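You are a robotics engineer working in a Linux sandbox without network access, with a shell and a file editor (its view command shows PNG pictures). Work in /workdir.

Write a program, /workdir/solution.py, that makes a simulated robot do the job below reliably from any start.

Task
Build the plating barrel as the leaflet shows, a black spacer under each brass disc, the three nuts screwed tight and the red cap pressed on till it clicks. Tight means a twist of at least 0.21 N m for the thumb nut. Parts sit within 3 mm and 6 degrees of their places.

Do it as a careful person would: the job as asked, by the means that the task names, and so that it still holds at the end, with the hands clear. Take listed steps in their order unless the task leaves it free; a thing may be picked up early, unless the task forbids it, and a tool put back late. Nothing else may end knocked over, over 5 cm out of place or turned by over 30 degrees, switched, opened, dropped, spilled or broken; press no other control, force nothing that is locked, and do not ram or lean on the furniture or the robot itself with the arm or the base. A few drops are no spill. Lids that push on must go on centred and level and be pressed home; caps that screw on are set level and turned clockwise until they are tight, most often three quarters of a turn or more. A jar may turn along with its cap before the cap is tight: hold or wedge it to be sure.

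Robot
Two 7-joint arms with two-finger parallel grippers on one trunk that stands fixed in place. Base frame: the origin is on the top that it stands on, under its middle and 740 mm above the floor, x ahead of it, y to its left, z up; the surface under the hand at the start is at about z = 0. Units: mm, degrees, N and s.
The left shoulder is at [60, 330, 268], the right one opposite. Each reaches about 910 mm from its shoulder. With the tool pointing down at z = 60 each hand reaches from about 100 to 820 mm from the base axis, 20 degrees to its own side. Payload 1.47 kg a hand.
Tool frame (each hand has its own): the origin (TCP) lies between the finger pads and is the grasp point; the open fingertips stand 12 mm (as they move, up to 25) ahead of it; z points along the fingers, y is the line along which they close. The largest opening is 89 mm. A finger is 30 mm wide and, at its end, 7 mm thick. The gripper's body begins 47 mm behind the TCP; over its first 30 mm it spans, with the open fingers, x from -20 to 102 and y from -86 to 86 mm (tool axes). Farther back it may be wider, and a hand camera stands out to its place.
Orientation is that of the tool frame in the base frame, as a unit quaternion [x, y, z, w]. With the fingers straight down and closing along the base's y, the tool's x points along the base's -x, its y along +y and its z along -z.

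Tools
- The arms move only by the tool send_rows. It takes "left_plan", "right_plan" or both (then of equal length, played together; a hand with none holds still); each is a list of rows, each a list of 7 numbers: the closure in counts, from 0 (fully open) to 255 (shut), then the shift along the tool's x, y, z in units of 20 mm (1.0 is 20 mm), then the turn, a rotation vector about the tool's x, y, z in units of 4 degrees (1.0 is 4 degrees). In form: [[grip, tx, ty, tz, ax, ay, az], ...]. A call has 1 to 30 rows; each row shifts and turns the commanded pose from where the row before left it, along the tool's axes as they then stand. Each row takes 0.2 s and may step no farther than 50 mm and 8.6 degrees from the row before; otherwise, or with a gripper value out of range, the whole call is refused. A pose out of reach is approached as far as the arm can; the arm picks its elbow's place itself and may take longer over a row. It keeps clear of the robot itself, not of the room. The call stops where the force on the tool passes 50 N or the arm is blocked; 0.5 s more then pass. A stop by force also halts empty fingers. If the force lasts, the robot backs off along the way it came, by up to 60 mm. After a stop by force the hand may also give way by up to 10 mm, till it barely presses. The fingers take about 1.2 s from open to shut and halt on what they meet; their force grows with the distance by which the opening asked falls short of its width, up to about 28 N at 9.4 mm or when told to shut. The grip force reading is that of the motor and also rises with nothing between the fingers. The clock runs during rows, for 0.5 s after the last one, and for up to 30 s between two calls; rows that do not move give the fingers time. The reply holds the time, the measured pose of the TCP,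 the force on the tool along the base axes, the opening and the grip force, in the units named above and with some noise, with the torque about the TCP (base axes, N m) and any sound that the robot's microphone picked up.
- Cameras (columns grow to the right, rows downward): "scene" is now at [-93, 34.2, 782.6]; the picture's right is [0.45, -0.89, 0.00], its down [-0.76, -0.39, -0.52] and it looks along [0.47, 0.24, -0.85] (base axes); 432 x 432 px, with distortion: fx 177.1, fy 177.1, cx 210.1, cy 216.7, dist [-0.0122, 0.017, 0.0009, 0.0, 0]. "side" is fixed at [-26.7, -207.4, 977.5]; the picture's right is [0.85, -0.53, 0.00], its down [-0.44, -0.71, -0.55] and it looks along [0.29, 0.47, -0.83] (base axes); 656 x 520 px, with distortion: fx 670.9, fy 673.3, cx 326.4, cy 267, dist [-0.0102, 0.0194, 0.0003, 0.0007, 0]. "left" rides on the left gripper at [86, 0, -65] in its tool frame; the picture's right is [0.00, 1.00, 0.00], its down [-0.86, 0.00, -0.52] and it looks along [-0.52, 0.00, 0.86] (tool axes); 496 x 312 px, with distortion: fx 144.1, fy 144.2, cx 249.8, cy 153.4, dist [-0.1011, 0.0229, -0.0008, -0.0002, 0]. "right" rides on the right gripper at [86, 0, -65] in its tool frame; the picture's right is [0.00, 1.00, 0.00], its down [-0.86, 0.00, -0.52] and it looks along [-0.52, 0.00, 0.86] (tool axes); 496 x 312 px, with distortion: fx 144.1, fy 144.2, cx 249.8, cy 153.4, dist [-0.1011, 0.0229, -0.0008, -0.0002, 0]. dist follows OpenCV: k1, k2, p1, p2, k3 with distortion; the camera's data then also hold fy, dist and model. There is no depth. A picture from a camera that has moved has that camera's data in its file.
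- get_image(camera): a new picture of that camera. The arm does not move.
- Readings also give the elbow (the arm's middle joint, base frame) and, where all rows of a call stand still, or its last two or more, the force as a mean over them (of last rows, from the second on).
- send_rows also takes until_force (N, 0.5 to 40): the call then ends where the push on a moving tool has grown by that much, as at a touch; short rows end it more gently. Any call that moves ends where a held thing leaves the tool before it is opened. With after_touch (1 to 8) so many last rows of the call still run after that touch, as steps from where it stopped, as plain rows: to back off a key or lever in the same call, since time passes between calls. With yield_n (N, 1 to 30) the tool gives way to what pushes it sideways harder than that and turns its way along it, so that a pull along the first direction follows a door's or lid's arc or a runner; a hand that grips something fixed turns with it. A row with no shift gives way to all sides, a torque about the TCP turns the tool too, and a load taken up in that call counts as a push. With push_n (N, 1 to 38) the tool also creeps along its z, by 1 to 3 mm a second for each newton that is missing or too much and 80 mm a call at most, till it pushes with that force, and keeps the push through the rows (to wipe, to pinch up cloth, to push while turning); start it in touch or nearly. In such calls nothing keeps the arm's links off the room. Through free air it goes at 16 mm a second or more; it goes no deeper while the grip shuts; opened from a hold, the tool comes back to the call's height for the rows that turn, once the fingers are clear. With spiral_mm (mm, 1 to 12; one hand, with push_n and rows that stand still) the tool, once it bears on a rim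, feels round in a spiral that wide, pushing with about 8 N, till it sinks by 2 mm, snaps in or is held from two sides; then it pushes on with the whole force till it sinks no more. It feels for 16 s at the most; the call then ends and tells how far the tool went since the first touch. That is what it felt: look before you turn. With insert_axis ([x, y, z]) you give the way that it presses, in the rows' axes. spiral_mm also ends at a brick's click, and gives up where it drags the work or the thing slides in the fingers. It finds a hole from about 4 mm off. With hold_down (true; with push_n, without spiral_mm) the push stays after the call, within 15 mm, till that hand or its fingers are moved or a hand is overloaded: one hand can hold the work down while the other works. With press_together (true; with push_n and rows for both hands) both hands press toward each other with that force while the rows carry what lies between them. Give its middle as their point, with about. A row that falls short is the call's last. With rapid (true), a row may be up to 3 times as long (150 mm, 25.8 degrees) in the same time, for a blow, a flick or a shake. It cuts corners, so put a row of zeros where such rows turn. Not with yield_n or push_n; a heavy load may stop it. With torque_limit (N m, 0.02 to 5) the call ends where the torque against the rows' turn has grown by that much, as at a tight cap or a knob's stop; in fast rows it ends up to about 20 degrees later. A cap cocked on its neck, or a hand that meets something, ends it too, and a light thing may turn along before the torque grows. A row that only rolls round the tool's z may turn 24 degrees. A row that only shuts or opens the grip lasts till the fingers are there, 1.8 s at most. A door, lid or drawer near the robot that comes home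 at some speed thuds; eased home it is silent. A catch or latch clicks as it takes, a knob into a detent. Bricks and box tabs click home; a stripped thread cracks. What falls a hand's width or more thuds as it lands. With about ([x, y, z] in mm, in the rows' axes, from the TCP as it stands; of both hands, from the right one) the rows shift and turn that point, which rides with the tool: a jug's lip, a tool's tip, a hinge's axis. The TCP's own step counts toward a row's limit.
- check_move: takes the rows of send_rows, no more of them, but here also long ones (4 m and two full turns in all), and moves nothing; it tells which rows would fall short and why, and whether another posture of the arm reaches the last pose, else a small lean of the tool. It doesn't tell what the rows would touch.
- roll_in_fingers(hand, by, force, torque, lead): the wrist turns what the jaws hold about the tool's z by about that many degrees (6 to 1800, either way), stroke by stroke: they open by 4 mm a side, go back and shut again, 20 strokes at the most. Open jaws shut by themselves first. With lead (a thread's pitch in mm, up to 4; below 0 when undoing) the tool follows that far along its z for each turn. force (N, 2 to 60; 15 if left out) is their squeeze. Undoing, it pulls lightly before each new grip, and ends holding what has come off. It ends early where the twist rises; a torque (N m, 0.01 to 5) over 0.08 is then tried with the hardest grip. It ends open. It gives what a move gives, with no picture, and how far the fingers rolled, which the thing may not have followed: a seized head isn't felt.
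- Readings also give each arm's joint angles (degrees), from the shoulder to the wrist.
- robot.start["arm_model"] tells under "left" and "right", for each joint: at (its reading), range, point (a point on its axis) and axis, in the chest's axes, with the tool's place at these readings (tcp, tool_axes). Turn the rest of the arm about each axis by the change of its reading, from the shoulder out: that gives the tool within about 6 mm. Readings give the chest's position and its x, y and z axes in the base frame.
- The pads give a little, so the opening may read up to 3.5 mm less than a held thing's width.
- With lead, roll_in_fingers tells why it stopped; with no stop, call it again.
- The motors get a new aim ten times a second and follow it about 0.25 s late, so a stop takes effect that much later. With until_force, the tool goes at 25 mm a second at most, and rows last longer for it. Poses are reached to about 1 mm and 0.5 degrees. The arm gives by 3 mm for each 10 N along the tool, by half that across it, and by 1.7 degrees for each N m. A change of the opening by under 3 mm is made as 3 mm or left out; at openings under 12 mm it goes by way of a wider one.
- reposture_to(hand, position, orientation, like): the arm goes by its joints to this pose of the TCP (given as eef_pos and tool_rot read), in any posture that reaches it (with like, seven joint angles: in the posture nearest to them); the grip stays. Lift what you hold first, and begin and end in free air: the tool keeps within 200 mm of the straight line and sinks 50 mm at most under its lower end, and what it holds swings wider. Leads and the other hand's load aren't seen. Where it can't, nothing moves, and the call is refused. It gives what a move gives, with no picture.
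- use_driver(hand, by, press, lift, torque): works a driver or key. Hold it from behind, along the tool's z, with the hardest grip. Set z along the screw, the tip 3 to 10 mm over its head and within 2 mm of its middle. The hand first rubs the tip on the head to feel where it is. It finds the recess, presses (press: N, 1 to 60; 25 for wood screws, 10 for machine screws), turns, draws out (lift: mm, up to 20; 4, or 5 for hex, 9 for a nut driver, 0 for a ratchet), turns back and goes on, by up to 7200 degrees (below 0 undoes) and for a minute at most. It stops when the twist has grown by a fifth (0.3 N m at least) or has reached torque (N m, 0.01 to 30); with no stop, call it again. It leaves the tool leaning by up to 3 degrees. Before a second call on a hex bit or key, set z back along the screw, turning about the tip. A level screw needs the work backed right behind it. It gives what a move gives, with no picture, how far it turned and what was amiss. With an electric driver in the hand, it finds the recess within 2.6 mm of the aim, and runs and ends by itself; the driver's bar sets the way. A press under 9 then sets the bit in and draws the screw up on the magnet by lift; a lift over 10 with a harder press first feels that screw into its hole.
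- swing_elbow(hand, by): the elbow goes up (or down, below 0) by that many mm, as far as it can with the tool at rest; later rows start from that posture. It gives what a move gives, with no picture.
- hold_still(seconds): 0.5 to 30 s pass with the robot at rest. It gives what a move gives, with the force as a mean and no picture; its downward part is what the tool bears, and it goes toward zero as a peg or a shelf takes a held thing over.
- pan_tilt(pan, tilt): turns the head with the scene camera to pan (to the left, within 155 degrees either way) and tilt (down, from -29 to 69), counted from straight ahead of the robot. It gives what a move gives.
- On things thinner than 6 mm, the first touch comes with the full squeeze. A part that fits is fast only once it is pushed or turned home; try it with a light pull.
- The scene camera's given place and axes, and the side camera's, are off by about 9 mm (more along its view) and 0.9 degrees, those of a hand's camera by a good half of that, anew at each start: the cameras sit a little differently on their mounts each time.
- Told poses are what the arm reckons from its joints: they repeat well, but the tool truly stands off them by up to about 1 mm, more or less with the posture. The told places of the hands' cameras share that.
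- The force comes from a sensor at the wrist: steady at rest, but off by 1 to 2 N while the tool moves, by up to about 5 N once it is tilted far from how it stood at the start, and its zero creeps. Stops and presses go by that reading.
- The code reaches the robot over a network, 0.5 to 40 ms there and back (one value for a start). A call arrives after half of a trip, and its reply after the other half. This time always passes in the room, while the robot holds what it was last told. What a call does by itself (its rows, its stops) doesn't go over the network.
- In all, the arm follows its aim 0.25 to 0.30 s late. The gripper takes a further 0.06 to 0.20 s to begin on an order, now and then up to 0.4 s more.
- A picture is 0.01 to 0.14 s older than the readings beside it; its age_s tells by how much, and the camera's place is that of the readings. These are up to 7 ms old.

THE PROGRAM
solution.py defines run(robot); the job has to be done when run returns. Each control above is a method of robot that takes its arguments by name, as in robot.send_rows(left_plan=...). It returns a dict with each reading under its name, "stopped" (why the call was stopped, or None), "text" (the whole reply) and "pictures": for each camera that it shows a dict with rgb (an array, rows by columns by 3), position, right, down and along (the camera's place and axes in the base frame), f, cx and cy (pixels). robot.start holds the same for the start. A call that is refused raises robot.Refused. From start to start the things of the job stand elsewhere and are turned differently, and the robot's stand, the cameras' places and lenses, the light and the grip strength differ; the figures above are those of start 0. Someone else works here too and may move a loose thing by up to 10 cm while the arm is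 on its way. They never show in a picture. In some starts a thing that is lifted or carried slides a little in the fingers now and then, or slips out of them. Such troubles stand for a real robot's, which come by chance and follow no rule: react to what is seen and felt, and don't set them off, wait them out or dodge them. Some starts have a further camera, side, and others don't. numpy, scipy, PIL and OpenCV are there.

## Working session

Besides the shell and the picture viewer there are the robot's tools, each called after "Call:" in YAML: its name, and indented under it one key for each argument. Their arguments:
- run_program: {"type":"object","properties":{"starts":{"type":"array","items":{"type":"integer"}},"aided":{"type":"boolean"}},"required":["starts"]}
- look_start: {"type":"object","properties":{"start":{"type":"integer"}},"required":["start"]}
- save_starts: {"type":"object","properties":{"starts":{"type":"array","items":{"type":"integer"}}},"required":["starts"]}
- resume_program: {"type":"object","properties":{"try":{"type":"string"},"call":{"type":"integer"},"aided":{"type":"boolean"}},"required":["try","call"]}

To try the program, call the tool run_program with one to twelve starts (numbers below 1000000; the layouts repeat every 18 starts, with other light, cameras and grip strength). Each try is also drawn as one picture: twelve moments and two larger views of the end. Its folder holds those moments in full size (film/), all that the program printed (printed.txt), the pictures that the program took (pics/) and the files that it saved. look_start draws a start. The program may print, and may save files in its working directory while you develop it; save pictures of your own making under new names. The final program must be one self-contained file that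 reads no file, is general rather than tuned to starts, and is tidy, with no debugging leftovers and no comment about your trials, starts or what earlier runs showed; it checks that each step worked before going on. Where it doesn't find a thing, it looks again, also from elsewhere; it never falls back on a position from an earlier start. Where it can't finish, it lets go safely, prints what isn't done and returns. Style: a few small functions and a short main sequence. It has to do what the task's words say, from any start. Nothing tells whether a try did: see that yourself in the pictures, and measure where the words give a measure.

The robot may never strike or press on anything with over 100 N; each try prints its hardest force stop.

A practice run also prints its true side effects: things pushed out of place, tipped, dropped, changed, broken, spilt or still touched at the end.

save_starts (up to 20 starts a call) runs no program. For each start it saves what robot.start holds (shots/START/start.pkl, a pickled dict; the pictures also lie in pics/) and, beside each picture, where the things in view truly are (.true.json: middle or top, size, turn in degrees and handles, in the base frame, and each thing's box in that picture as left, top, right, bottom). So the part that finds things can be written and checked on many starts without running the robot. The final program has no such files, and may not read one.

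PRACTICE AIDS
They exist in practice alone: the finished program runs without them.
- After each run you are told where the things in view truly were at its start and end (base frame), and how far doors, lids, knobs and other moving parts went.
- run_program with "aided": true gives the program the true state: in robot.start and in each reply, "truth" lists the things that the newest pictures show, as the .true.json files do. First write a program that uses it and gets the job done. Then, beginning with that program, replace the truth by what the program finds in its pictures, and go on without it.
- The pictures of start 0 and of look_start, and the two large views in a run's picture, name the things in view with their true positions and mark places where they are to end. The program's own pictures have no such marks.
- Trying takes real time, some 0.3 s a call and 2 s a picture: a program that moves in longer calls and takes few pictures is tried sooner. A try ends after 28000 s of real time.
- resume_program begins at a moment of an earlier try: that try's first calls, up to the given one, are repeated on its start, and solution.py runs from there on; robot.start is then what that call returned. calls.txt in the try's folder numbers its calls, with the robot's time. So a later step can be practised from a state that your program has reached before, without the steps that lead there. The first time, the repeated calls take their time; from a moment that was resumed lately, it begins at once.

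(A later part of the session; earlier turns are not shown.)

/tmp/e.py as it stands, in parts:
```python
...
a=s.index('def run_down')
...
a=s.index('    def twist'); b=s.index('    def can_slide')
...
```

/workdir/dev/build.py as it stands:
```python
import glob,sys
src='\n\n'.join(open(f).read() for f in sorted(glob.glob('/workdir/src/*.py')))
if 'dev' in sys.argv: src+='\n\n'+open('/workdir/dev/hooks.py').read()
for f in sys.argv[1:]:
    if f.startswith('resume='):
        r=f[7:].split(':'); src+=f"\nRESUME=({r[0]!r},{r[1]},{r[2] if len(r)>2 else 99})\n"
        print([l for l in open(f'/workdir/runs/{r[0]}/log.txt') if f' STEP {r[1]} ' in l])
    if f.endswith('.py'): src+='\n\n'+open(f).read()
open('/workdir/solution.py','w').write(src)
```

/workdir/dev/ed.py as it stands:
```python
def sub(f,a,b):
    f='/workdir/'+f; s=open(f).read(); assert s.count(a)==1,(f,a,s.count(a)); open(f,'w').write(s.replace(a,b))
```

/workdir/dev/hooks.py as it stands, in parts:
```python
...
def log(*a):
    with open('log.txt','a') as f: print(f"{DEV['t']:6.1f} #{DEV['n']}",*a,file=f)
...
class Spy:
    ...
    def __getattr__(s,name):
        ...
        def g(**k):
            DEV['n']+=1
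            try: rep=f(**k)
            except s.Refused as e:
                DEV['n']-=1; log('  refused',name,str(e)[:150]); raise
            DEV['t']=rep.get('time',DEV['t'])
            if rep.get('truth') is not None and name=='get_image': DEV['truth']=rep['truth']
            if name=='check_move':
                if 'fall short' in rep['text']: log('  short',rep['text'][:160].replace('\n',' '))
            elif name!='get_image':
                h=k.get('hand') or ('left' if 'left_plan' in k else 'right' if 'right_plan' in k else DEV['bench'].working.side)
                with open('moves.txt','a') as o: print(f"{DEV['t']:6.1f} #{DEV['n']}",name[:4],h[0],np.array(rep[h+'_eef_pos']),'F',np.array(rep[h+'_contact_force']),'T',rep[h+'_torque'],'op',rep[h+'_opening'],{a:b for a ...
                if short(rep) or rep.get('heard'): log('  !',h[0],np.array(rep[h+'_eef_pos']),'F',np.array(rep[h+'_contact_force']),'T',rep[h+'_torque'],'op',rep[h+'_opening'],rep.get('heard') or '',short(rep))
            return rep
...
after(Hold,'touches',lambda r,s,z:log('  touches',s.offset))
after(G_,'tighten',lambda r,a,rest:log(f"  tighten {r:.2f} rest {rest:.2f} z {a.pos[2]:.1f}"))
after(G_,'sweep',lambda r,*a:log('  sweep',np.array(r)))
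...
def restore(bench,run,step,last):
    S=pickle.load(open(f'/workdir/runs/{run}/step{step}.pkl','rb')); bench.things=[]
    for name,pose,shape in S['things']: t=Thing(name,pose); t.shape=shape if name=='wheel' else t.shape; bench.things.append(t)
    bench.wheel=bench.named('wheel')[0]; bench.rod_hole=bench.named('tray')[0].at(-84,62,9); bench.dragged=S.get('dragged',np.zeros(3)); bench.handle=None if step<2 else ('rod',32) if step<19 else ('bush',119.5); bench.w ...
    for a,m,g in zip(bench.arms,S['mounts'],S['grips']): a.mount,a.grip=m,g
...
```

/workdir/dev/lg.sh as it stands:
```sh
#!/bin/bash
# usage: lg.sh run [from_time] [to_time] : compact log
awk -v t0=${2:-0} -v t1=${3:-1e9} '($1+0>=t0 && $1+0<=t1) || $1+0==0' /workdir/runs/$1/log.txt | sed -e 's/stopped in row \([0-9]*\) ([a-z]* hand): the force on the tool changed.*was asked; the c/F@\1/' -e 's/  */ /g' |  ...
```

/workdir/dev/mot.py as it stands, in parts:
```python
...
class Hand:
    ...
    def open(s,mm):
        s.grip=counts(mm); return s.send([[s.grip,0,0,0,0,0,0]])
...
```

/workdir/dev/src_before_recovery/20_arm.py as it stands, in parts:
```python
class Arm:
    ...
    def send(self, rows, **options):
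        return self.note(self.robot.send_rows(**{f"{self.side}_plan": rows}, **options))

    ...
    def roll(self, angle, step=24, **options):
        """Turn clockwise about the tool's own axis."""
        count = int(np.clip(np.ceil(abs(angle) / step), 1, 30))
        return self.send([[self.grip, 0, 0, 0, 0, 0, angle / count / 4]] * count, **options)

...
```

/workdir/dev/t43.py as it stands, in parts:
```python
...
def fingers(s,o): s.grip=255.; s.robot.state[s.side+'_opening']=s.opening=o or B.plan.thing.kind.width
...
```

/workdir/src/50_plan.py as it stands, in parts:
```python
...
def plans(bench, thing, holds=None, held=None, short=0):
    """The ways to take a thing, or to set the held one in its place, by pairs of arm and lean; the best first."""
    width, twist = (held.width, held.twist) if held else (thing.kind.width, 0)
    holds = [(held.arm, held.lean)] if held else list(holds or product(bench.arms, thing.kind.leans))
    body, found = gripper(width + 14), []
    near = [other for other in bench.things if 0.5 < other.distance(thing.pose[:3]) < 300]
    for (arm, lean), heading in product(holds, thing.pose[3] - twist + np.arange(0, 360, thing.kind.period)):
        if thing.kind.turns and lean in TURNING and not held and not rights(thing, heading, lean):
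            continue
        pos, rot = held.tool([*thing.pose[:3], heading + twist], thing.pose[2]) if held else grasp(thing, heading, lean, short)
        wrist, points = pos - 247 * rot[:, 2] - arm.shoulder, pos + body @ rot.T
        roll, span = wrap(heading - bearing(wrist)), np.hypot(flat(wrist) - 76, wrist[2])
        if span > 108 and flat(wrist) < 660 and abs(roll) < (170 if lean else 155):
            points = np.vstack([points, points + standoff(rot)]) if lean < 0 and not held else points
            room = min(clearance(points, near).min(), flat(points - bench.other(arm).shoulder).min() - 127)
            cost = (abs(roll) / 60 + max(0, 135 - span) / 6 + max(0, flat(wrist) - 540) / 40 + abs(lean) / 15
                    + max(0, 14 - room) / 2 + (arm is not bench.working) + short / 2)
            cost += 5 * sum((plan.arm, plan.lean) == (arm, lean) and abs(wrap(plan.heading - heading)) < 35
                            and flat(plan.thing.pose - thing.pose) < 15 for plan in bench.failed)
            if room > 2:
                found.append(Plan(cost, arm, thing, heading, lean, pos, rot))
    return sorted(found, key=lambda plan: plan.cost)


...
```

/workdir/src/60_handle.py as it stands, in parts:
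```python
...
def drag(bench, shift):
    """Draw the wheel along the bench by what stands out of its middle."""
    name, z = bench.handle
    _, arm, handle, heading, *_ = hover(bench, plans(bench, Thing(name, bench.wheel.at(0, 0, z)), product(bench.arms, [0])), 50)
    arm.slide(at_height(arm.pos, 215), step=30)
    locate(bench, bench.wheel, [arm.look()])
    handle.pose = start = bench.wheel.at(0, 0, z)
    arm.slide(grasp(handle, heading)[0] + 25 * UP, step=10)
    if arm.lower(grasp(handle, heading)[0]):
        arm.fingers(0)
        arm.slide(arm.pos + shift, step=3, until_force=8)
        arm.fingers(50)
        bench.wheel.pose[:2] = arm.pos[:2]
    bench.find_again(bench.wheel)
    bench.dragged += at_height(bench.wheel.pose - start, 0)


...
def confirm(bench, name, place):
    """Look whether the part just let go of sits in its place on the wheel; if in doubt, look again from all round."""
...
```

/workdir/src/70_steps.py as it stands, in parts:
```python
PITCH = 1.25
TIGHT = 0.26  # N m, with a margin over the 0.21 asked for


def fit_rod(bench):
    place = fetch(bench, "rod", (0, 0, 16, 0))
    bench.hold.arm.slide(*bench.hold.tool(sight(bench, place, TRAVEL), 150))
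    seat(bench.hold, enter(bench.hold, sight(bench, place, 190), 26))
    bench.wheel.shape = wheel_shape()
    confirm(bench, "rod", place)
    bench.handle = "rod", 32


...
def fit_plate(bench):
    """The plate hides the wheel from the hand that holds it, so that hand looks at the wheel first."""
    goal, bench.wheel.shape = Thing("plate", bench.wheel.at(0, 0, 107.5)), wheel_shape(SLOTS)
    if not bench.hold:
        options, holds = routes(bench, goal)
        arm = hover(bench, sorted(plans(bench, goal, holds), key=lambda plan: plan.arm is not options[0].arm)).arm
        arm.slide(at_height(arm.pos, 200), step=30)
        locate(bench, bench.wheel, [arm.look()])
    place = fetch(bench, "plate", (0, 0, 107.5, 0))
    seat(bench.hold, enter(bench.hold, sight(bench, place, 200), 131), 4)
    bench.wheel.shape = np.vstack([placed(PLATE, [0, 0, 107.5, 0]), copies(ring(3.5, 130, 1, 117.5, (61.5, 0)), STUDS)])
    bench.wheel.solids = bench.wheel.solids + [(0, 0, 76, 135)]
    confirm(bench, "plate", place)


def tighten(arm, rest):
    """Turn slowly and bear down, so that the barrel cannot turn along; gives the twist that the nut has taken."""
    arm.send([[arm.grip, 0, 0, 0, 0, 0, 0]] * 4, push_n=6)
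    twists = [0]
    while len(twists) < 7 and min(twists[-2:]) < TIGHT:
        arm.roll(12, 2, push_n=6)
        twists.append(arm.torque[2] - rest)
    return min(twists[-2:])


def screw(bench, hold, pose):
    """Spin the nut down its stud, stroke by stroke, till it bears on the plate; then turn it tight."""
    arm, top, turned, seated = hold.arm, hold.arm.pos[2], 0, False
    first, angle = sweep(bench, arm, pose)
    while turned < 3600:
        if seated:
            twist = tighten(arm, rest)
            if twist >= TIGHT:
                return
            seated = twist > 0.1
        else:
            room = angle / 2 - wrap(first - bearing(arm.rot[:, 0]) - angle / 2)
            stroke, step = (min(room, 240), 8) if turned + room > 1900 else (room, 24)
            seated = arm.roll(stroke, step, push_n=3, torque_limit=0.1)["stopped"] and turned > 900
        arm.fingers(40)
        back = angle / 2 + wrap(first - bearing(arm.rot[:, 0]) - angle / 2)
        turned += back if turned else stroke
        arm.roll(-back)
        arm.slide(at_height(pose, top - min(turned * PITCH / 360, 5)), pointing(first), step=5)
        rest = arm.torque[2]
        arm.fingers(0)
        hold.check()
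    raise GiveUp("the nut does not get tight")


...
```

```bash
cd /workdir; cat dev/ed.py; cat > /tmp/e1.py <<'EOF'
import sys; sys.path.insert(0,'/workdir/dev')
from ed import sub
f='src/70_steps.py'
sub(f,'''TIGHT = 0.26  # N m, with a margin over the 0.21 asked for
''','''TIGHT = 0.21
''')
sub(f,'''def tighten(arm, rest):
    """Turn slowly and bear down, so that the barrel cannot turn along; gives the twist that the nut has taken."""
    arm.send([[arm.grip, 0, 0, 0, 0, 0, 0]] * 4, push_n=6)
    twists = [0]
    while len(twists) < 7 and min(twists[-2:]) < TIGHT:
        arm.roll(12, 2, push_n=6)
        twists.append(arm.torque[2] - rest)
    return min(twists[-2:])
''','''def tighten(arm, rest, twists):
    """Turn slowly and bear down, so that the barrel cannot turn along; True once the nut has twice taken enough twist."""
    arm.send([[arm.grip, 0, 0, 0, 0, 0, 0]] * 4, push_n=6)
    for _ in range(5):
        arm.roll(12, 2, push_n=6)
        twists.append(arm.torque[2] - rest)
        margin = 0.05 if len(twists) < 15 else 0.02  # less for a grip that keeps slipping on the knurl
        if sum(twist > TIGHT + margin for twist in twists) > 1:
            return True
    return False
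''')
sub(f,'''    arm, top, turned, seated = hold.arm, hold.arm.pos[2], 0, False
''','''    arm, top, turned, seated, twists = hold.arm, hold.arm.pos[2], 0, False, []
''')
sub(f,'''            twist = tighten(arm, rest)
            if twist >= TIGHT:
                return
            seated = twist > 0.1
''','''            if tighten(arm, rest, twists):
                return
            seated = max(twists[-3:]) > 0.1
''')
sub(f,"min(turned * PITCH / 360, 5))","min(turned * PITCH / 360, 4))")
sub(f,'''    bench.handle = "rod", 32
''','''    bench.handle = "rod", 2
''')
sub(f,'''    confirm(bench, "plate", place)
''','''    confirm(bench, "plate", place)
    bench.handle = "rod", 32
''')
f='src/60_handle.py'
sub(f,"product(bench.arms, [0])), 50)","product(bench.arms, [0])), 44)")
sub(f,"        arm.fingers(50)\n","        arm.fingers(44)\n")
f='src/50_plan.py'
sub(f,'''            cost += 5 * sum(''','''            cost += max(0, 50 - abs(roll)) / 10 * (lean < -30)  # the tool would come into line with the forearm
            cost += 5 * sum(''')
f='dev/hooks.py'
sub(f,'''lambda r,a,rest:log(f"  tighten {r:.2f} rest {rest:.2f} z {a.pos[2]:.1f}")''','''lambda r,a,rest,tw:log(f"  tighten {r} {' '.join(f'{t:.2f}' for t in tw)} rest {rest:.2f} z {a.pos[2]:.1f}")''')
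sub(f,"None if step<2 else ('rod',32) if step<19","None if step<2 else ('rod',2) if step<15 else ('rod',32) if step<19")
sub(f,"'op',rep[h+'_opening'],{a:b","'op',rep[h+'_opening'],rep[h+'_finger_force'],{a:b")
EOF
python3 /tmp/e1.py; grep -n "margin" src/*.py | head
```

```text
def sub(f,a,b):
    f='/workdir/'+f; s=open(f).read(); assert s.count(a)==1,(f,a,s.count(a)); open(f,'w').write(s.replace(a,b))
src/50_plan.py:103:def margin(bench, thing):
src/50_plan.py:117:    return (part for part in parts if margin(bench, part) > 12)
src/65_recover.py:67:        pick(bench, margin(bench, thing) > 0 and plans(bench, thing, turning_holds(bench, thing.name)) or grips(bench, thing))
src/70_steps.py:50:        margin = 0.05 if len(twists) < 15 else 0.02  # less for a grip that keeps slipping on the knurl
src/70_steps.py:51:        if sum(twist > TIGHT + margin for twist in twists) > 1:
```

```bash
cd /workdir; sed -i 's/        margin = 0.05 if/        spare = 0.05 if/; s/TIGHT + margin for/TIGHT + spare for/' src/70_steps.py; python3 dev/build.py dev; python3 -c "import ast;ast.parse(open('solution.py').read())"
```

```text
(no output)
```

Call:
run_program:
  starts: [23,28]

```text
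start 23: the program ran to its end; ended at 997 s after 676 calls; force stops 0; side effects: none; picture: runs/038_start23/film.png
truly, at the start (base frame, mm): barrel gear wheel middle [259.0, 144.0, 65.0], turned 44.0 degrees; punched panel middle [196.0, 330.0, 53.0], turned -90.0 degrees; punched panel middle [230.0, 330.0, 53.0], turned -90.0 degrees; punched panel middle [264.0, 330.0, 53.0], turned -90.0 degrees; punched panel middle [298.0, 330.0, 53.0], turned -90.0 degrees; punched panel middle [332.0, 330.0, 53.0], turned -90.0 degrees; punched panel middle [366.0, 330.0, 53.0], turned -90.0 degrees; contact rod middle [366.0, -42.0, 74.0], turned -88.0 degrees; spacer middle [437.0, -52.0, 8.0], turned 141.0 degrees; contact disc middle [406.0, 229.0, 4.0], turned 97.0 degrees; spacer middle [244.0, -104.0, 26.0], turned -88.0 degrees; contact disc middle [144.0, -7.0, 4.0], turned -28.0 degrees; spacer middle [247.0, -160.0, 26.0], turned -88.0 degrees; contact disc middle [309.0, -157.0, 22.0], turned -88.0 degrees; end plate middle [331.0, 494.0, 12.0], turned 36.0 degrees; bearing bush middle [417.0, 104.0, 11.0], turned 130.0 degrees
truly, at the end (base frame, mm): barrel gear wheel middle [260.0, 144.0, 65.0], turned 41.0 degrees; punched panel middle [277.0, 193.0, 61.0], turned 161.0 degrees; punched panel middle [311.0, 153.0, 61.0], turned 100.0 degrees; punched panel middle [226.0, 183.0, 61.0], turned 41.0 degrees; punched panel middle [209.0, 134.0, 61.0], turned 101.0 degrees; punched panel middle [243.0, 95.0, 61.0], turned 161.0 degrees; punched panel middle [295.0, 105.0, 61.0], turned -139.0 degrees; contact rod middle [260.0, 144.0, 82.0], turned -81.0 degrees; spacer middle [261.0, 144.0, 86.0], turned 108.0 degrees; contact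 disc middle [261.0, 144.0, 74.0], turned 62.0 degrees; spacer middle [260.0, 144.0, 38.0], turned -78.0 degrees; contact disc middle [260.0, 143.0, 50.0], turned -2.0 degrees; spacer middle [260.0, 144.0, 62.0], turned -45.0 degrees; contact disc middle [260.0, 144.0, 98.0], turned -63.0 degrees; end plate middle [260.0, 144.0, 119.0], turned 41.0 degrees; bearing bush middle [260.0, 144.0, 130.0], turned 161.0 degrees
The plating barrel is built.

start 28: the program ran to its end; ended at 1174 s after 804 calls; force stops 0; side effects: none; picture: runs/038_start28/film.png
truly, at the start (base frame, mm): barrel gear wheel middle [308.0, 235.0, 65.0], turned -92.0 degrees; punched panel middle [176.0, 397.0, 53.0], turned -73.0 degrees; punched panel middle [208.0, 407.0, 53.0], turned -73.0 degrees; punched panel middle [241.0, 417.0, 53.0], turned -73.0 degrees; punched panel middle [273.0, 427.0, 53.0], turned -73.0 degrees; punched panel middle [306.0, 437.0, 53.0], turned -73.0 degrees; punched panel middle [338.0, 447.0, 53.0], turned -73.0 degrees; contact rod middle [367.0, 74.0, 74.0], turned -90.0 degrees; spacer middle [472.0, -37.0, 8.0], turned -173.0 degrees; contact disc middle [159.0, 245.0, 4.0], turned 26.0 degrees; spacer middle [142.0, 172.0, 8.0], turned -39.0 degrees; contact disc middle [174.0, 119.0, 4.0], turned -30.0 degrees; spacer middle [324.0, -187.0, 8.0], turned 122.0 degrees; contact disc middle [437.0, 59.0, 4.0], turned 94.0 degrees; end plate middle [417.0, 629.0, 12.0], turned -86.0 degrees; bearing bush middle [439.0, 153.0, 11.0], turned -72.0 degrees
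truly, at the end (base frame, mm): barrel gear wheel middle [308.0, 239.0, 65.0], turned -96.0 degrees; punched panel middle [340.0, 281.0, 61.0], turned 144.0 degrees; punched panel middle [360.0, 233.0, 61.0], turned 83.0 degrees; punched panel middle [287.0, 287.0, 61.0], turned -156.0 degrees; punched panel middle [257.0, 245.0, 61.0], turned 83.0 degrees; punched panel middle [278.0, 197.0, 61.0], turned 143.0 degrees; punched panel middle [330.0, 192.0, 61.0], turned -156.0 degrees; contact rod middle [308.0, 240.0, 82.0], turned -67.0 degrees; spacer middle [309.0, 240.0, 38.0], turned -123.0 degrees; contact disc middle [309.0, 239.0, 98.0], turned 108.0 degrees; spacer middle [309.0, 240.0, 86.0], turned -1.0 degrees; contact disc middle [309.0, 239.0, 50.0], turned 17.0 degrees; spacer middle [309.0, 240.0, 62.0], turned 164.0 degrees; contact disc middle [308.0, 239.0, 74.0], turned 119.0 degrees; end plate middle [309.0, 240.0, 119.0], turned 144.0 degrees; bearing bush middle [308.0, 240.0, 130.0], turned -67.0 degrees
Trouble: the disc is not where it should be.
The plating barrel is built.
```

```bash
cd /workdir; for r in 038_start23 038_start28; do echo == $r; dev/lg.sh $r 0 1e9 150 | grep -E "TROUBLE|JUDGE|FOUND|tighten|refused|snap|short|end cpu|thud|LEFT"; grep STEP runs/$r/log.txt | awk '{printf "%s:%d ", $4, $1}'; echo; grep "shows" runs/$r/log.txt | awk '{printf "%s %s; ", $4,$6}'; echo; grep "'push_n': 6" runs/$r/moves.txt | head -2; done
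```

```text
== 038_start23
 636.2 #459 tighten True 0.20 0.20 0.28 0.16 0.32 rest 0.01 z 146.2
 786.7 #542 tighten True 0.15 0.29 0.13 0.32 rest 0.02 z 147.8
 915.2 #611 tighten False 0.17 0.27 0.26 0.18 0.25 rest 0.01 z 146.0
 926.7 #619 tighten True 0.17 0.27 0.26 0.18 0.25 0.23 0.18 0.28 rest 0.01 z 147.6
 988.3 #669 ! r [260.3 142.1 171.8] F [ 0. -0.1 0.7] T [-0.03, 0.02, 0.02] op 18.7 snap FORCE
 996.6 #676 end cpu 55.223300773
0:0 1:63 2:111 3:143 4:175 5:209 6:240 7:270 8:298 9:330 10:360 11:390 12:419 13:449 14:479 15:511 16:643 17:793 18:931 19:963 20:991 
rod 0.56+0.78; spacer 0.40+0.60; disc 0.50+0.68; spacer 0.67+0.71; disc 0.48+0.77; spacer 0.61+0.74; disc 0.46+0.61; panel 0.83+0.70; panel 0.73+0.85; panel 0.98+0.88; panel 0.84+0.81; panel 0.76+0.78; panel 0.96+0.69; plate 0.48+0.50; nut 0.82+0.90; nut 0.77+0.76; nut 0.85+0.84; bush 0.90+0.84; cap 0.81+0.57; 
 627.6 #454 send l [246.9 203.  149.1] F [-2.5  0.8  4.9] T [0.1, 0.08, 0.02] op 29.9 27.9 {'push_n': 6}  
 629.3 #455 send l [246.9 202.7 148.9] F [-1.9 -2.7  3. ] T [0.02, 0.0, 0.21] op 29.9 27.5 {'push_n': 6}  
== 038_start28
 228.4 #156 TROUBLE the disc is not where it should be ['fetch', 'g', 'pick', '__init__']
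 290.6 #203 JUDGE disc [460 2 0 0] pics[48, 49, 50] -> disc [460.6 2.4 0. 0. ] 0.67 true None
 785.6 #565 tighten True 0.15 0.22 0.39 0.20 0.38 rest -0.03 z 147.2
 916.5 #634 tighten False 0.24 0.22 0.25 0.24 0.37 rest -0.03 z 145.5
 926.1 #641 tighten True 0.24 0.22 0.25 0.24 0.37 0.26 0.30 rest -0.03 z 145.8
1086.3 #734 tighten False 0.22 0.20 0.26 0.21 0.18 rest -0.01 z 147.1
1099.1 #743 tighten True 0.22 0.20 0.26 0.21 0.18 0.15 0.31 0.20 0.32 rest -0.01 z 146.0
1166.5 #798 ! l [308.8 240. 171.2] F [ 0.2 -0.8 0.4] T [-0.02, 0.08, -0.01] op 18.8 snap FORCE
1173.8 #804 end cpu 61.468935304
0:0 1:67 2:115 3:148 4:178 5:211 6:328 7:381 8:434 9:464 10:494 11:525 12:555 13:587 14:617 15:648 16:793 17:931 18:1104 19:1143 20:1170 
rod 0.55+0.83; spacer 0.43+0.48; disc 0.62+0.67; spacer 0.71+0.79; disc 0.51+0.46; spacer 0.73+0.84; disc 0.55+0.51; panel 0.95+0.81; panel 0.81+0.84; panel 0.99+0.88; panel 0.81+0.75; panel 0.79+0.70; panel 0.98+0.75; plate 0.42+0.51; nut 0.86+0.75; nut 0.81+0.59; nut 0.84+0.75; bush 0.89+0.68; cap 0.85+0.74; 
 776.9 #560 send l [311.5 298.6 149.8] F [1.1 1.8 3.1] T [0.05, 0.02, -0.05] op 30.0 27.8 {'push_n': 6}  
 778.7 #561 send l [311.5 298.5 149.6] F [ 1.7 -1.4  3.3] T [0.03, -0.02, 0.12] op 30.0 27.7 {'push_n': 6}  
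```

View /workdir/runs/038_start28/film.png

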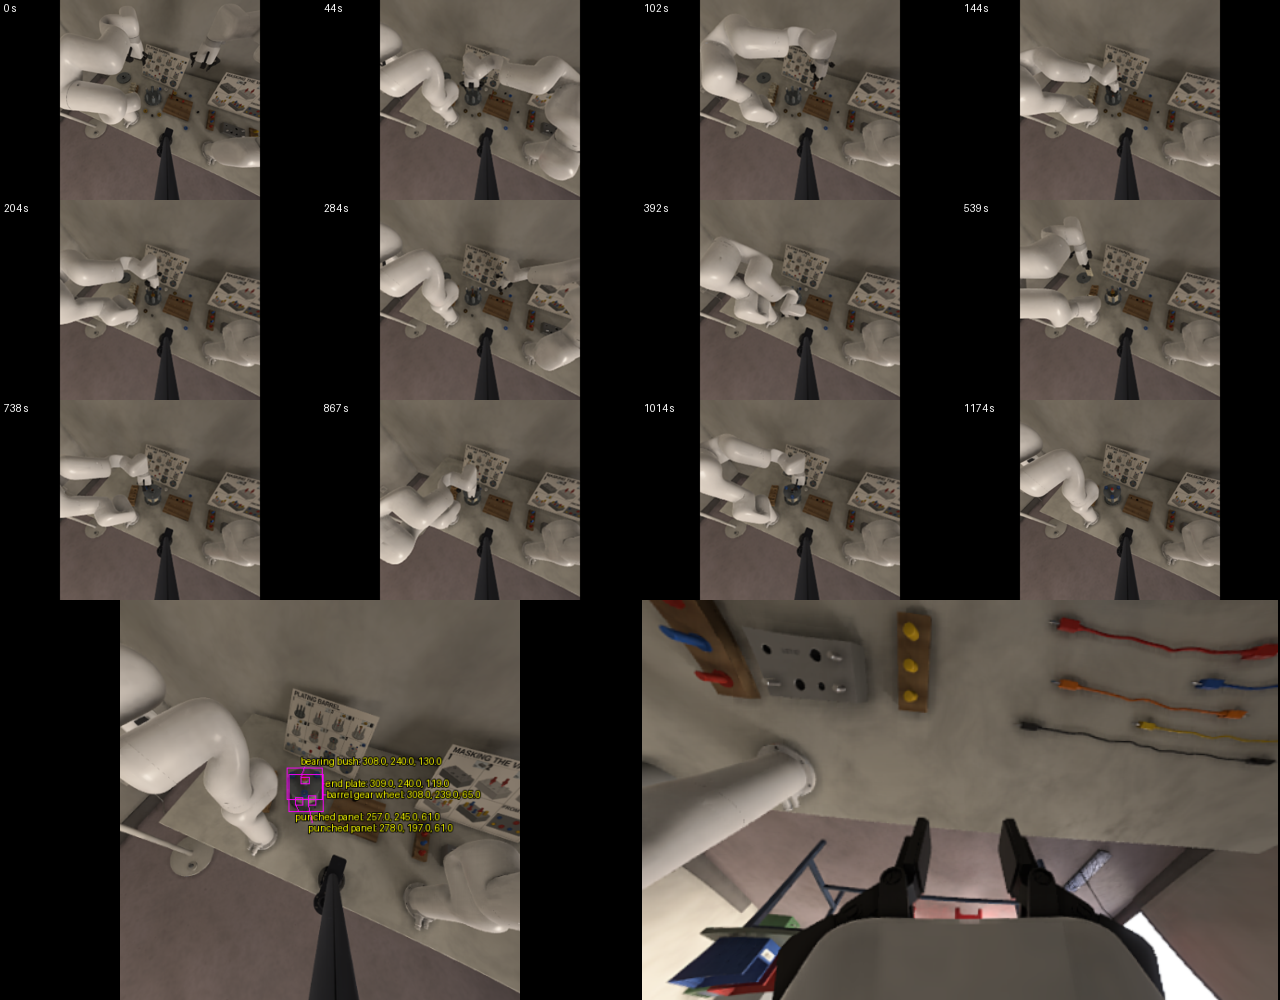

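Call:
run_program:
  starts: [30,32,35,37]

```text
start 30: the program ran to its end; ended at 1316 s after 904 calls; force stops 0; side effects: none; picture: runs/039_start30/film.png
truly, at the start (base frame, mm): barrel gear wheel middle [33.0, 153.0, 65.0], turned 94.0 degrees; punched panel middle [208.0, 257.0, 53.0], turned -55.0 degrees; punched panel middle [236.0, 277.0, 53.0], turned -55.0 degrees; punched panel middle [264.0, 296.0, 53.0], turned -55.0 degrees; punched panel middle [292.0, 315.0, 53.0], turned -55.0 degrees; punched panel middle [320.0, 335.0, 53.0], turned -55.0 degrees; punched panel middle [348.0, 354.0, 53.0], turned -55.0 degrees; contact rod middle [317.0, -26.0, 74.0], turned -90.0 degrees; spacer middle [270.0, 112.0, 8.0], turned 15.0 degrees; contact disc middle [369.0, 147.0, 4.0], turned -25.0 degrees; spacer middle [276.0, 67.0, 8.0], turned 115.0 degrees; contact disc middle [120.0, 8.0, 4.0], turned -173.0 degrees; spacer middle [242.0, 186.0, 8.0], turned 35.0 degrees; contact disc middle [391.0, 82.0, 4.0], turned -71.0 degrees; end plate middle [311.0, 514.0, 12.0], turned -11.0 degrees; bearing bush middle [543.0, -148.0, 11.0], turned -104.0 degrees
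truly, at the end (base frame, mm): barrel gear wheel middle [34.0, 153.0, 65.0], turned 87.0 degrees; punched panel middle [62.0, 196.0, 61.0], turned -33.0 degrees; punched panel middle [10.0, 199.0, 61.0], turned -153.0 degrees; punched panel middle [-18.0, 155.0, 61.0], turned 87.0 degrees; punched panel middle [6.0, 109.0, 61.0], turned 147.0 degrees; punched panel middle [58.0, 107.0, 61.0], turned 27.0 degrees; punched panel middle [86.0, 150.0, 61.0], turned 87.0 degrees; contact rod middle [34.0, 153.0, 82.0], turned -105.0 degrees; spacer middle [34.0, 153.0, 62.0], turned -65.0 degrees; contact disc middle [34.0, 154.0, 50.0], turned -67.0 degrees; spacer middle [35.0, 153.0, 38.0], turned 51.0 degrees; contact disc middle [35.0, 153.0, 98.0], turned 154.0 degrees; spacer middle [35.0, 153.0, 86.0], turned -12.0 degrees; contact disc middle [35.0, 153.0, 74.0], turned -102.0 degrees; end plate middle [34.0, 152.0, 119.0], turned 86.0 degrees; bearing bush middle [34.0, 153.0, 130.0], turned -89.0 degrees
Trouble: the spacer is not where it should be.
Trouble: the panel will not go home.
The plating barrel is built.

start 32: the program ran to its end; ended at 1190 s after 804 calls; force stops 0; side effects: none; picture: runs/039_start32/film.png
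truly, at the start (base frame, mm): barrel gear wheel middle [293.0, -160.0, 65.0], turned -91.0 degrees; punched panel middle [121.0, -22.0, 53.0], turned -88.0 degrees; punched panel middle [155.0, -21.0, 53.0], turned -88.0 degrees; punched panel middle [189.0, -19.0, 53.0], turned -88.0 degrees; punched panel middle [223.0, -18.0, 53.0], turned -88.0 degrees; punched panel middle [257.0, -17.0, 53.0], turned -88.0 degrees; punched panel middle [291.0, -16.0, 53.0], turned -88.0 degrees; contact rod middle [340.0, -348.0, 74.0], turned -83.0 degrees; spacer middle [429.0, -78.0, 8.0], turned -94.0 degrees; contact disc middle [147.0, -118.0, 4.0], turned 50.0 degrees; spacer middle [140.0, -249.0, 8.0], turned 104.0 degrees; contact disc middle [285.0, -411.0, 22.0], turned -83.0 degrees; spacer middle [238.0, -271.0, 8.0], turned -67.0 degrees; contact disc middle [292.0, -467.0, 22.0], turned -83.0 degrees; end plate middle [249.0, 203.0, 12.0], turned 112.0 degrees; bearing bush middle [437.0, -123.0, 11.0], turned -10.0 degrees
truly, at the end (base frame, mm): barrel gear wheel middle [294.0, -159.0, 65.0], turned -91.0 degrees; punched panel middle [269.0, -113.0, 61.0], turned -151.0 degrees; punched panel middle [241.0, -158.0, 61.0], turned -92.0 degrees; punched panel middle [266.0, -203.0, 61.0], turned 149.0 degrees; punched panel middle [318.0, -205.0, 61.0], turned -152.0 degrees; punched panel middle [345.0, -161.0, 61.0], turned -91.0 degrees; punched panel middle [321.0, -115.0, 61.0], turned 149.0 degrees; contact rod middle [294.0, -159.0, 82.0], turned -90.0 degrees; spacer middle [293.0, -159.0, 38.0], turned -124.0 degrees; contact disc middle [294.0, -159.0, 98.0], turned -56.0 degrees; spacer middle [294.0, -158.0, 86.0], turned -13.0 degrees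; contact disc middle [294.0, -159.0, 50.0], turned -2.0 degrees; spacer middle [294.0, -158.0, 62.0], turned -79.0 degrees; contact disc middle [294.0, -159.0, 74.0], turned -29.0 degrees; end plate middle [293.0, -159.0, 119.0], turned 148.0 degrees; bearing bush middle [294.0, -159.0, 130.0], turned 24.0 degrees
Trouble: the rod is not where it should be.
The plating barrel is built.

start 35: the program ran to its end; ended at 1311 s after 928 calls; force stops 0; side effects: none; picture: runs/039_start35/film.png
truly, at the start (base frame, mm): barrel gear wheel middle [227.0, 263.0, 65.0], turned -2.0 degrees; punched panel middle [210.0, 429.0, 53.0], turned -91.0 degrees; punched panel middle [244.0, 429.0, 53.0], turned -91.0 degrees; punched panel middle [278.0, 429.0, 53.0], turned -91.0 degrees; punched panel middle [312.0, 428.0, 53.0], turned -91.0 degrees; punched panel middle [346.0, 428.0, 53.0], turned -91.0 degrees; punched panel middle [380.0, 428.0, 53.0], turned -91.0 degrees; contact rod middle [324.0, 41.0, 74.0], turned -95.0 degrees; spacer middle [336.0, 246.0, 8.0], turned 159.0 degrees; contact disc middle [262.0, 46.0, 22.0], turned -95.0 degrees; spacer middle [181.0, 132.0, 8.0], turned -16.0 degrees; contact disc middle [94.0, 214.0, 4.0], turned -16.0 degrees; spacer middle [86.0, 152.0, 8.0], turned 165.0 degrees; contact disc middle [252.0, -65.0, 22.0], turned -95.0 degrees; end plate middle [195.0, 626.0, 12.0], turned 15.0 degrees; bearing bush middle [285.0, 125.0, 11.0], turned -162.0 degrees
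truly, at the end (base frame, mm): barrel gear wheel middle [230.0, 261.0, 65.0], turned -1.0 degrees; punched panel middle [185.0, 235.0, 61.0], turned 119.0 degrees; punched panel middle [230.0, 209.0, 61.0], turned -1.0 degrees; punched panel middle [275.0, 234.0, 61.0], turned -121.0 degrees; punched panel middle [276.0, 286.0, 61.0], turned 119.0 degrees; punched panel middle [231.0, 313.0, 61.0], turned 179.0 degrees; punched panel middle [186.0, 287.0, 61.0], turned -121.0 degrees; contact rod middle [231.0, 261.0, 82.0], turned -60.0 degrees; spacer middle [231.0, 260.0, 86.0], turned -159.0 degrees; contact disc middle [231.0, 261.0, 50.0], turned -46.0 degrees; spacer middle [231.0, 261.0, 38.0], turned 42.0 degrees; contact disc middle [231.0, 260.0, 98.0], turned 28.0 degrees; spacer middle [230.0, 261.0, 62.0], turned -142.0 degrees; contact disc middle [230.0, 260.0, 74.0], turned -68.0 degrees; end plate middle [231.0, 261.0, 119.0], turned -121.0 degrees; bearing bush middle [231.0, 261.0, 130.0], turned -64.0 degrees
Trouble: the spacer is not where it should be.
Trouble: the panel will not go home.
The plating barrel is built.

start 37: the program ran to its end; ended at 1214 s after 843 calls; force stops 0; side effects: none; picture: runs/039_start37/film.png
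truly, at the start (base frame, mm): barrel gear wheel middle [316.0, 316.0, 65.0], turned -81.0 degrees; punched panel middle [112.0, 481.0, 53.0], turned -69.0 degrees; punched panel middle [144.0, 493.0, 53.0], turned -69.0 degrees; punched panel middle [176.0, 506.0, 53.0], turned -69.0 degrees; punched panel middle [207.0, 518.0, 53.0], turned -69.0 degrees; punched panel middle [239.0, 530.0, 53.0], turned -69.0 degrees; punched panel middle [271.0, 542.0, 53.0], turned -69.0 degrees; contact rod middle [358.0, 166.0, 74.0], turned -87.0 degrees; spacer middle [131.0, 199.0, 8.0], turned 72.0 degrees; contact disc middle [181.0, 243.0, 4.0], turned -173.0 degrees; spacer middle [183.0, 294.0, 8.0], turned -100.0 degrees; contact disc middle [299.0, 107.0, 22.0], turned -87.0 degrees; spacer middle [196.0, 337.0, 8.0], turned -59.0 degrees; contact disc middle [302.0, 51.0, 22.0], turned -87.0 degrees; end plate middle [168.0, 697.0, 12.0], turned -6.0 degrees; bearing bush middle [448.0, 141.0, 11.0], turned 116.0 degrees
truly, at the end (base frame, mm): barrel gear wheel middle [320.0, 314.0, 65.0], turned -87.0 degrees; punched panel middle [267.0, 312.0, 61.0], turned 93.0 degrees; punched panel middle [291.0, 358.0, 61.0], turned -147.0 degrees; punched panel middle [296.0, 268.0, 61.0], turned 153.0 degrees; punched panel middle [348.0, 271.0, 61.0], turned -147.0 degrees; punched panel middle [371.0, 317.0, 61.0], turned 93.0 degrees; punched panel middle [343.0, 361.0, 61.0], turned 153.0 degrees; contact rod middle [319.0, 314.0, 82.0], turned -72.0 degrees; spacer middle [319.0, 314.0, 38.0], turned 118.0 degrees; contact disc middle [319.0, 315.0, 98.0], turned -155.0 degrees; spacer middle [319.0, 315.0, 62.0], turned -109.0 degrees; contact disc middle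 [319.0, 314.0, 50.0], turned -41.0 degrees; spacer middle [319.0, 314.0, 86.0], turned -71.0 degrees; contact disc middle [319.0, 314.0, 74.0], turned -7.0 degrees; end plate middle [319.0, 314.0, 119.0], turned -87.0 degrees; bearing bush middle [320.0, 314.0, 130.0], turned 153.0 degrees
Trouble: neither hand can get there.
Trouble: the spacer is not where it should be.
The plating barrel is built.
```

```bash
cd /workdir; cat > dev/sum.sh <<'EOF'
#!/bin/bash
for r in "$@"; do echo == $r; /workdir/dev/lg.sh $r 0 1e9 150 | grep -E "TROUBLE|JUDGE|FOUND|tighten True|snap|short|thud|LEFT|crack|blocked" | sed 's/rest.*//'; echo "refused: $(grep -c refused /workdir/runs/$r/log.txt)"; grep STEP /workdir/runs/$r/log.txt | awk '{printf "%s:%d ", $4, $1}'; echo; grep "shows" /workdir/runs/$r/log.txt | awk '{split($6,a,"+"); printf "%s%.2f ", substr($4,1,2),a[1]+a[2]}'; echo; done
EOF
chmod +x dev/sum.sh; dev/sum.sh 039_start30 039_start32 039_start35 039_start37
```

```text
== 039_start30
 142.9 #89 TROUBLE the spacer is not where it should be ['fetch', 'g', 'pick', '__init__']
 209.2 #135 JUDGE spacer [350 80 0 0] pics[39, 40, 41] -> spacer [349.1 81.4 0. 0. ] 0.95 true None
 588.2 #420 TROUBLE the panel will not go home ['persist', 'persist', 'fit_panel', 'seat']
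 678.9 #490 FOUND wheel [ 33.5 155. 0. 32. ] true None
 854.6 #610 tighten True 0.18 0.27 0.31 
 993.6 #689 tighten True 0.20 0.27 0.34 
1025.7 #712 FOUND wheel [ 92.5 156. 0. 28. ] true None
1174.7 #808 tighten True 0.13 0.29 0.34 
1277.5 #879 ! l [ 91.6 156. 171.4] F [ 1.7 -0.9 0.5] T [-0.06, 0.02, 0.01] op 18.8 snap FORCE
1305.8 #901 FOUND wheel [ 32.5 153.5 0. 28. ] true None
refused: 0
0:0 1:72 2:123 3:252 4:287 5:318 6:350 7:381 8:409 9:439 10:468 11:499 12:530 13:563 14:635 15:691 16:860 17:998 18:1180 19:1252 20:1280 
ro1.15 sp0.80 di1.02 sp1.08 di1.08 sp1.10 di0.96 pa1.41 pa1.30 pa1.39 pa1.71 pa1.78 pa1.73 pl0.59 pl1.03 nu1.59 nu1.59 nu1.49 bu1.57 ca1.43 
== 039_start32
 108.6 #59 ! r [ 340.4 -348.4 168.3] F [ 0.5 0.1 -0.3] T [0.0, 0.08, 0.0] op 0.0 LEFT
 109.8 #60 TROUBLE the rod is not where it should be ['g', 'pick', 'check', '__init__']
 179.2 #106 JUDGE rod [ 340 -347 8 276] pics[35, 36, 37] -> rod [ 339.4 -348.6 9. 276. ] 0.40 true None
 820.8 #577 tighten True 0.14 0.26 0.20 0.12 0.18 0.22 0.20 0.22 0.14 0.19 0.23 0.21 0.26 0.18 0.23 
 964.8 #660 tighten True 0.13 0.26 0.16 0.27 0.18 0.21 0.19 0.22 0.32 
1123.5 #749 tighten True 0.20 0.16 0.27 0.21 0.23 0.15 0.20 0.22 0.19 0.11 0.11 0.22 0.22 0.26 0.18 
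1183.3 #798 ! r [ 293.6 -158.9 173.3] F [ 0.4 -0.2 1.5] T [0.05, 0.07, 0.01] op 18.7 snap FORCE
refused: 0
0:0 1:62 2:206 3:240 4:271 5:327 6:359 7:415 8:447 9:477 10:508 11:539 12:570 13:598 14:629 15:664 16:828 17:970 18:1128 19:1161 20:1186 
ro1.24 sp1.25 di1.27 sp1.47 di1.11 sp1.45 di1.09 pa1.72 pa1.73 pa1.85 pa1.72 pa1.57 pa1.85 pl1.01 nu1.69 nu1.51 nu1.75 bu1.71 ca1.32 
== 039_start35
 306.5 #216 TROUBLE the spacer is not where it should be ['fetch', 'g', 'pick', '__init__']
 376.0 #264 JUDGE spacer [410 264 0 0] pics[53, 54, 55] -> spacer [410.3 265.3 0. 0. ] 0.91 true None
 511.9 #373 TROUBLE the panel will not go home ['persist', 'persist', 'fit_panel', 'seat']
 767.1 #579 FOUND wheel [255. 261. 0. 176.] true None
 904.8 #656 tighten True 0.15 0.21 0.27 0.12 0.27 
1083.3 #770 tighten True 0.16 0.22 0.23 0.15 0.19 0.27 0.19 0.26 0.15 0.26 0.24 0.11 0.28 
1218.8 #852 tighten True 0.22 0.28 0.10 0.28 
1281.8 #901 ! l [256.5 260.3 171.7] F [-0.2 -0.5 2.1] T [0.14, 0.18, -0.02] op 18.9 snap FORCE
1306.6 #923 FOUND wheel [230.5 260. 0. 180. ] true None
refused: 4
0:0 1:66 2:118 3:150 4:183 5:238 6:269 7:405 8:458 9:489 10:555 11:586 12:616 13:645 14:676 15:715 16:909 17:1088 18:1227 19:1257 20:1284 
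ro1.33 sp1.25 di1.23 sp1.49 di1.19 sp1.35 di1.06 pa1.81 pa1.84 pa1.92 pa1.74 pa1.63 pa1.87 pl0.73 nu1.56 nu1.49 nu1.61 bu1.73 ca1.54 
== 039_start37
 227.1 #152 TROUBLE neither hand can get there ['fetch', 'set_aside', 'g', 'hover']
 330.0 #225 FOUND wheel [340. 333.5 0. 100. ] true None
 345.0 #235 TROUBLE the spacer is not where it should be ['fetch', 'g', 'pick', '__init__']
 383.2 #263 TROUBLE neither hand can get there ['close_views', 'approach', 'g', 'hover']
 383.2 #263 TROUBLE neither hand can get there ['close_views', 'approach', 'g', 'hover']
 400.0 #270 JUDGE spacer [196 424 0 0] pics[57] -> spacer [195.4 422.3 0. 0. ] 0.92 true None
 836.9 #595 tighten True 0.12 0.38 0.18 0.37 
 973.0 #668 tighten True 0.11 0.32 0.22 0.35 
1096.3 #736 tighten True 0.24 0.28 0.21 0.29 
1156.8 #785 ! l [340.7 330.7 171.4] F [-0.6 -0.3 2. ] T [0.11, -0.01, -0.02] op 18.9 snap FORCE
1208.9 #828 FOUND wheel [319.5 314.5 0. 92. ] true None
refused: 13
0:0 1:64 2:117 3:173 4:207 5:274 6:306 7:451 8:502 9:531 10:560 11:590 12:619 13:650 14:680 15:714 16:844 17:978 18:1101 19:1135 20:1159 
ro1.33 sp1.16 di1.26 sp1.33 di1.08 sp1.23 di1.10 pa1.77 pa1.19 pa1.68 pa1.70 pa1.55 pa1.91 pl0.87 nu1.55 nu1.01 nu1.55 bu1.73 ca1.48 
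```

```bash
cd /workdir; dev/lg.sh 039_start30 563 692 170 | grep -v "^ *0.0"; awk '$1>=578 && $1<=592' runs/039_start30/moves.txt | sed 's/  */ /g' | cut -c1-150; dev/lg.sh 039_start35 489 556 170| grep -v "^ *0.0"; awk '$1>=503 && $1<=515' runs/039_start35/moves.txt | sed 's/  */ /g' | cut -c1-150
```

```text
 563.7 #401 shows panel pic74 0.90+0.88 dz 3.1 true None
 563.7 #401 STEP 13 fit_panel 330
 570.0 #405 hover panel l [345 355 8] h=-55 lean=0 cost=1.1
 571.5 #407 locate rack pic75 moved [-0.2 -0.3 0.1] score 0.55 support 0.67 
 571.5 #407 scan pic75 shift 0.0 score 0.12
 578.9 #412 held panel 4.8
 581.3 #414 hover panel l [ 83 156 16] h=-89 lean=0 cost=0.1
 582.3 #416 locate wheel pic76 moved [ 1.3 -1. 0.6] score 0.50 support 0.50 
 582.3 #416 scan pic76 shift 2.8 score 0.28
 582.3 #416 offset panel [ -0. 0. 108.3]
 588.2 #420 ! l [ 85.3 155.6 206.8] F [0.7 0.3 0.6] T [0.04, 0.13, 0.0] op 4.8 FORCE
 588.2 #420 TROUBLE the panel will not go home ['persist', 'persist', 'fit_panel', 'seat']
 591.8 #423 hover panel l [345 355 8] h=-55 lean=0 cost=1.0
 605.3 #434 hover panel l [345 355 8] h=-55 lean=0 cost=6.1
 606.8 #436 locate rack pic77 moved [-0.4 -0.6 -0.3] score 0.56 support 0.66 
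 606.8 #436 scan pic77 shift 0.0 score 0.12
 617.8 #441 held panel 4.8
 620.9 #443 hover panel l [ 84 156 15] h=-88 lean=0 cost=5.1
 621.9 #445 locate wheel pic78 moved [-0.2 0.1 0.3] score 0.50 support 0.51 
 621.9 #445 scan pic78 shift -1.6 score 0.41
 621.9 #445 offset panel [ -1.8 -0. 100.2]
 632.1 #450 ! l [ 85. 156. 116.4] F [0.9 0.4 0.5] T [-0.02, 0.18, 0.01] op 4.8 FORCE
 635.2 #454 shows panel pic79 0.92+0.81 dz -1.1 true None
 635.2 #454 STEP 14 fit_plate
 638.9 #457 hover plate l [ 32 154 107] h=152 lean=0 cost=1.8
 640.1 #459 locate wheel pic80 moved [-0. 1.6 0.2] score 0.42 support 0.44 
 646.1 #463 hover plate l [309 515 0] h=48 lean=0 cost=2.0
 648.1 #465 locate plate pic81 moved [ 1.4 -0.6 0.8] score 0.58 support 0.60 
 655.6 #470 held plate 37.7
 659.0 #472 hover plate l [ 32 156 107] h=152 lean=0 cost=1.8
 660.2 #474 scan pic82 shift 7.6 score 0.03
 660.2 #474 offset plate [ 0.3 0. 36.4]
 671.1 #483 shows plate pic83 0.23+0.36 dz 2.7 true None
 678.9 #490 FOUND wheel [ 33.5 155. 0. 32. ] true None
 691.9 #501 shows plate pic87 0.42+0.61 dz -2.1 true None
 691.9 #501 STEP 15 fit_nut 0
 691.9 #501 sweep [-13. 135.]
 691.9 #501 sweep [-13. 135.]
 578.9 #412 send l [344.6 354.4 289.8] F [ 0.8 0. -0.6] T [0.0, 0.14, -0.01] op 4.8 26.5 
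 581.3 #413 repo l [ 83.8 156.6 290.3] F [ 1.1 0. -0.2] T [0.02, 0.18, 0.0] op 4.8 26.5 
 582.3 #415 send l [ 83.2 157.3 254.4] F [ 0.8 0.1 -0.3] T [0.0, 0.14, 0.0] op 4.8 26.6 
 583.4 #417 send l [ 85.6 156.4 231.1] F [ 1.2 0.1 -0.9] T [0.02, 0.17, 0.0] op 4.8 26.7 
 585.0 #418 send l [ 85.2 155.7 218. ] F [ 0.8 0.1 -0.2] T [0.0, 0.13, 0.0] op 4.8 26.3 {'until_force': 4} 
 587.2 #419 send l [ 85.2 155.9 207. ] F [ 0.8 -0.1 -0.5] T [0.02, 0.14, 0.0] op 4.8 26.1 {'until_force': 4} 
 588.2 #420 send l [ 85.3 155.6 206.8] F [0.7 0.3 0.6] T [0.04, 0.13, 0.0] op 4.8 26.4 {'until_force': 8} FORCE
 589.4 #421 send l [ 85.3 155.4 289.3] F [ 0.7 0.2 -0.7] T [-0.03, 0.13, -0.02] op 4.8 26.9 
 591.8 #422 repo l [345.3 355.9 289.4] F [ 0.8 0. -0.6] T [0.01, 0.14, 0.0] op 4.8 26.3 
 489.5 #354 shows panel pic65 0.93+0.88 dz -0.5 true None
 489.5 #354 STEP 9 fit_panel 90
 494.4 #358 hover panel l [244 427 8] h=89 lean=0 cost=4.0
 496.0 #360 locate rack pic66 moved [-0.4 -0.1 -0.1] score 0.37 support 0.58 
 496.0 #360 scan pic66 shift 0.2 score 0.20
 502.9 #365 held panel 4.8
 504.9 #367 hover panel l [225 209 16] h=-3 lean=0 cost=0.6
 505.8 #369 locate wheel pic67 moved [ 0.3 -0.1 0.5] score 0.48 support 0.54 
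 505.8 #369 scan pic67 shift 1.8 score 0.27
 505.8 #369 offset panel [ -0.7 0. 105.7]
 510.9 #372 ! l [226.2 209.4 206.2] F [0. 0. 0.6] T [0.02, 0.07, -0.01] op 4.8 FORCE
 511.9 #373 ! l [226.2 209. 206.2] F [ 0.1 -0.1 1.1] T [0.01, 0.08, -0.01] op 4.8 FORCE
 511.9 #373 TROUBLE the panel will not go home ['persist', 'persist', 'fit_panel', 'seat']
 514.9 #376 hover panel l [244 428 8] h=89 lean=0 cost=3.4
 528.3 #387 hover panel l [244 428 8] h=89 lean=0 cost=5.9
 529.8 #389 locate rack pic68 moved [ 0.2 -0.3 -0.1] score 0.40 support 0.61 
 529.8 #389 scan pic68 shift 0.0 score 0.21
 536.9 #394 held panel 4.8
 541.6 #396 hover panel l [226 209 15] h=178 lean=0 cost=2.4
 542.6 #398 locate wheel pic69 moved [0.1 0. 0.1] score 0.49 support 0.56 
 542.6 #398 scan pic69 shift 1.2 score 0.51
 542.6 #398 offset panel [ 0.7 -0. 100.2]
 555.4 #407 shows panel pic70 0.96+0.88 dz -0.8 true None
 555.4 #407 STEP 10 fit_panel 150
 504.9 #366 repo l [225.8 210. 289.7] F [0.7 0. 0. ] T [0.0, 0.1, -0.01] op 4.8 26.1 
 505.8 #368 send l [226.7 209.6 255.4] F [0.6 0.1 0. ] T [-0.02, 0.09, -0.01] op 4.8 26.7 
 506.9 #370 send l [225.7 210.1 227.7] F [ 0.5 0.1 -0.2] T [-0.01, 0.08, 0.0] op 4.8 26.4 
 508.2 #371 send l [226.2 209.9 216.3] F [0.7 0. 0.2] T [0.0, 0.1, -0.01] op 4.8 26.0 {'until_force': 4} 
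 510.9 #372 send l [226.2 209.4 206.2] F [0. 0. 0.6] T [0.02, 0.07, -0.01] op 4.8 26.1 {'until_force': 4} FORCE
 511.9 #373 send l [226.2 209. 206.2] F [ 0.1 -0.1 1.1] T [0.01, 0.08, -0.01] op 4.8 26.5 {'until_force': 8} FORCE
 512.9 #374 send l [227.1 210. 289.7] F [0.5 0. 0. ] T [0.0, 0.07, -0.01] op 4.8 26.2 
 514.9 #375 repo l [244.1 429.2 289.9] F [ 0.5 -0.1 0.1] T [0.01, 0.07, -0.01] op 4.8 26.3 
```

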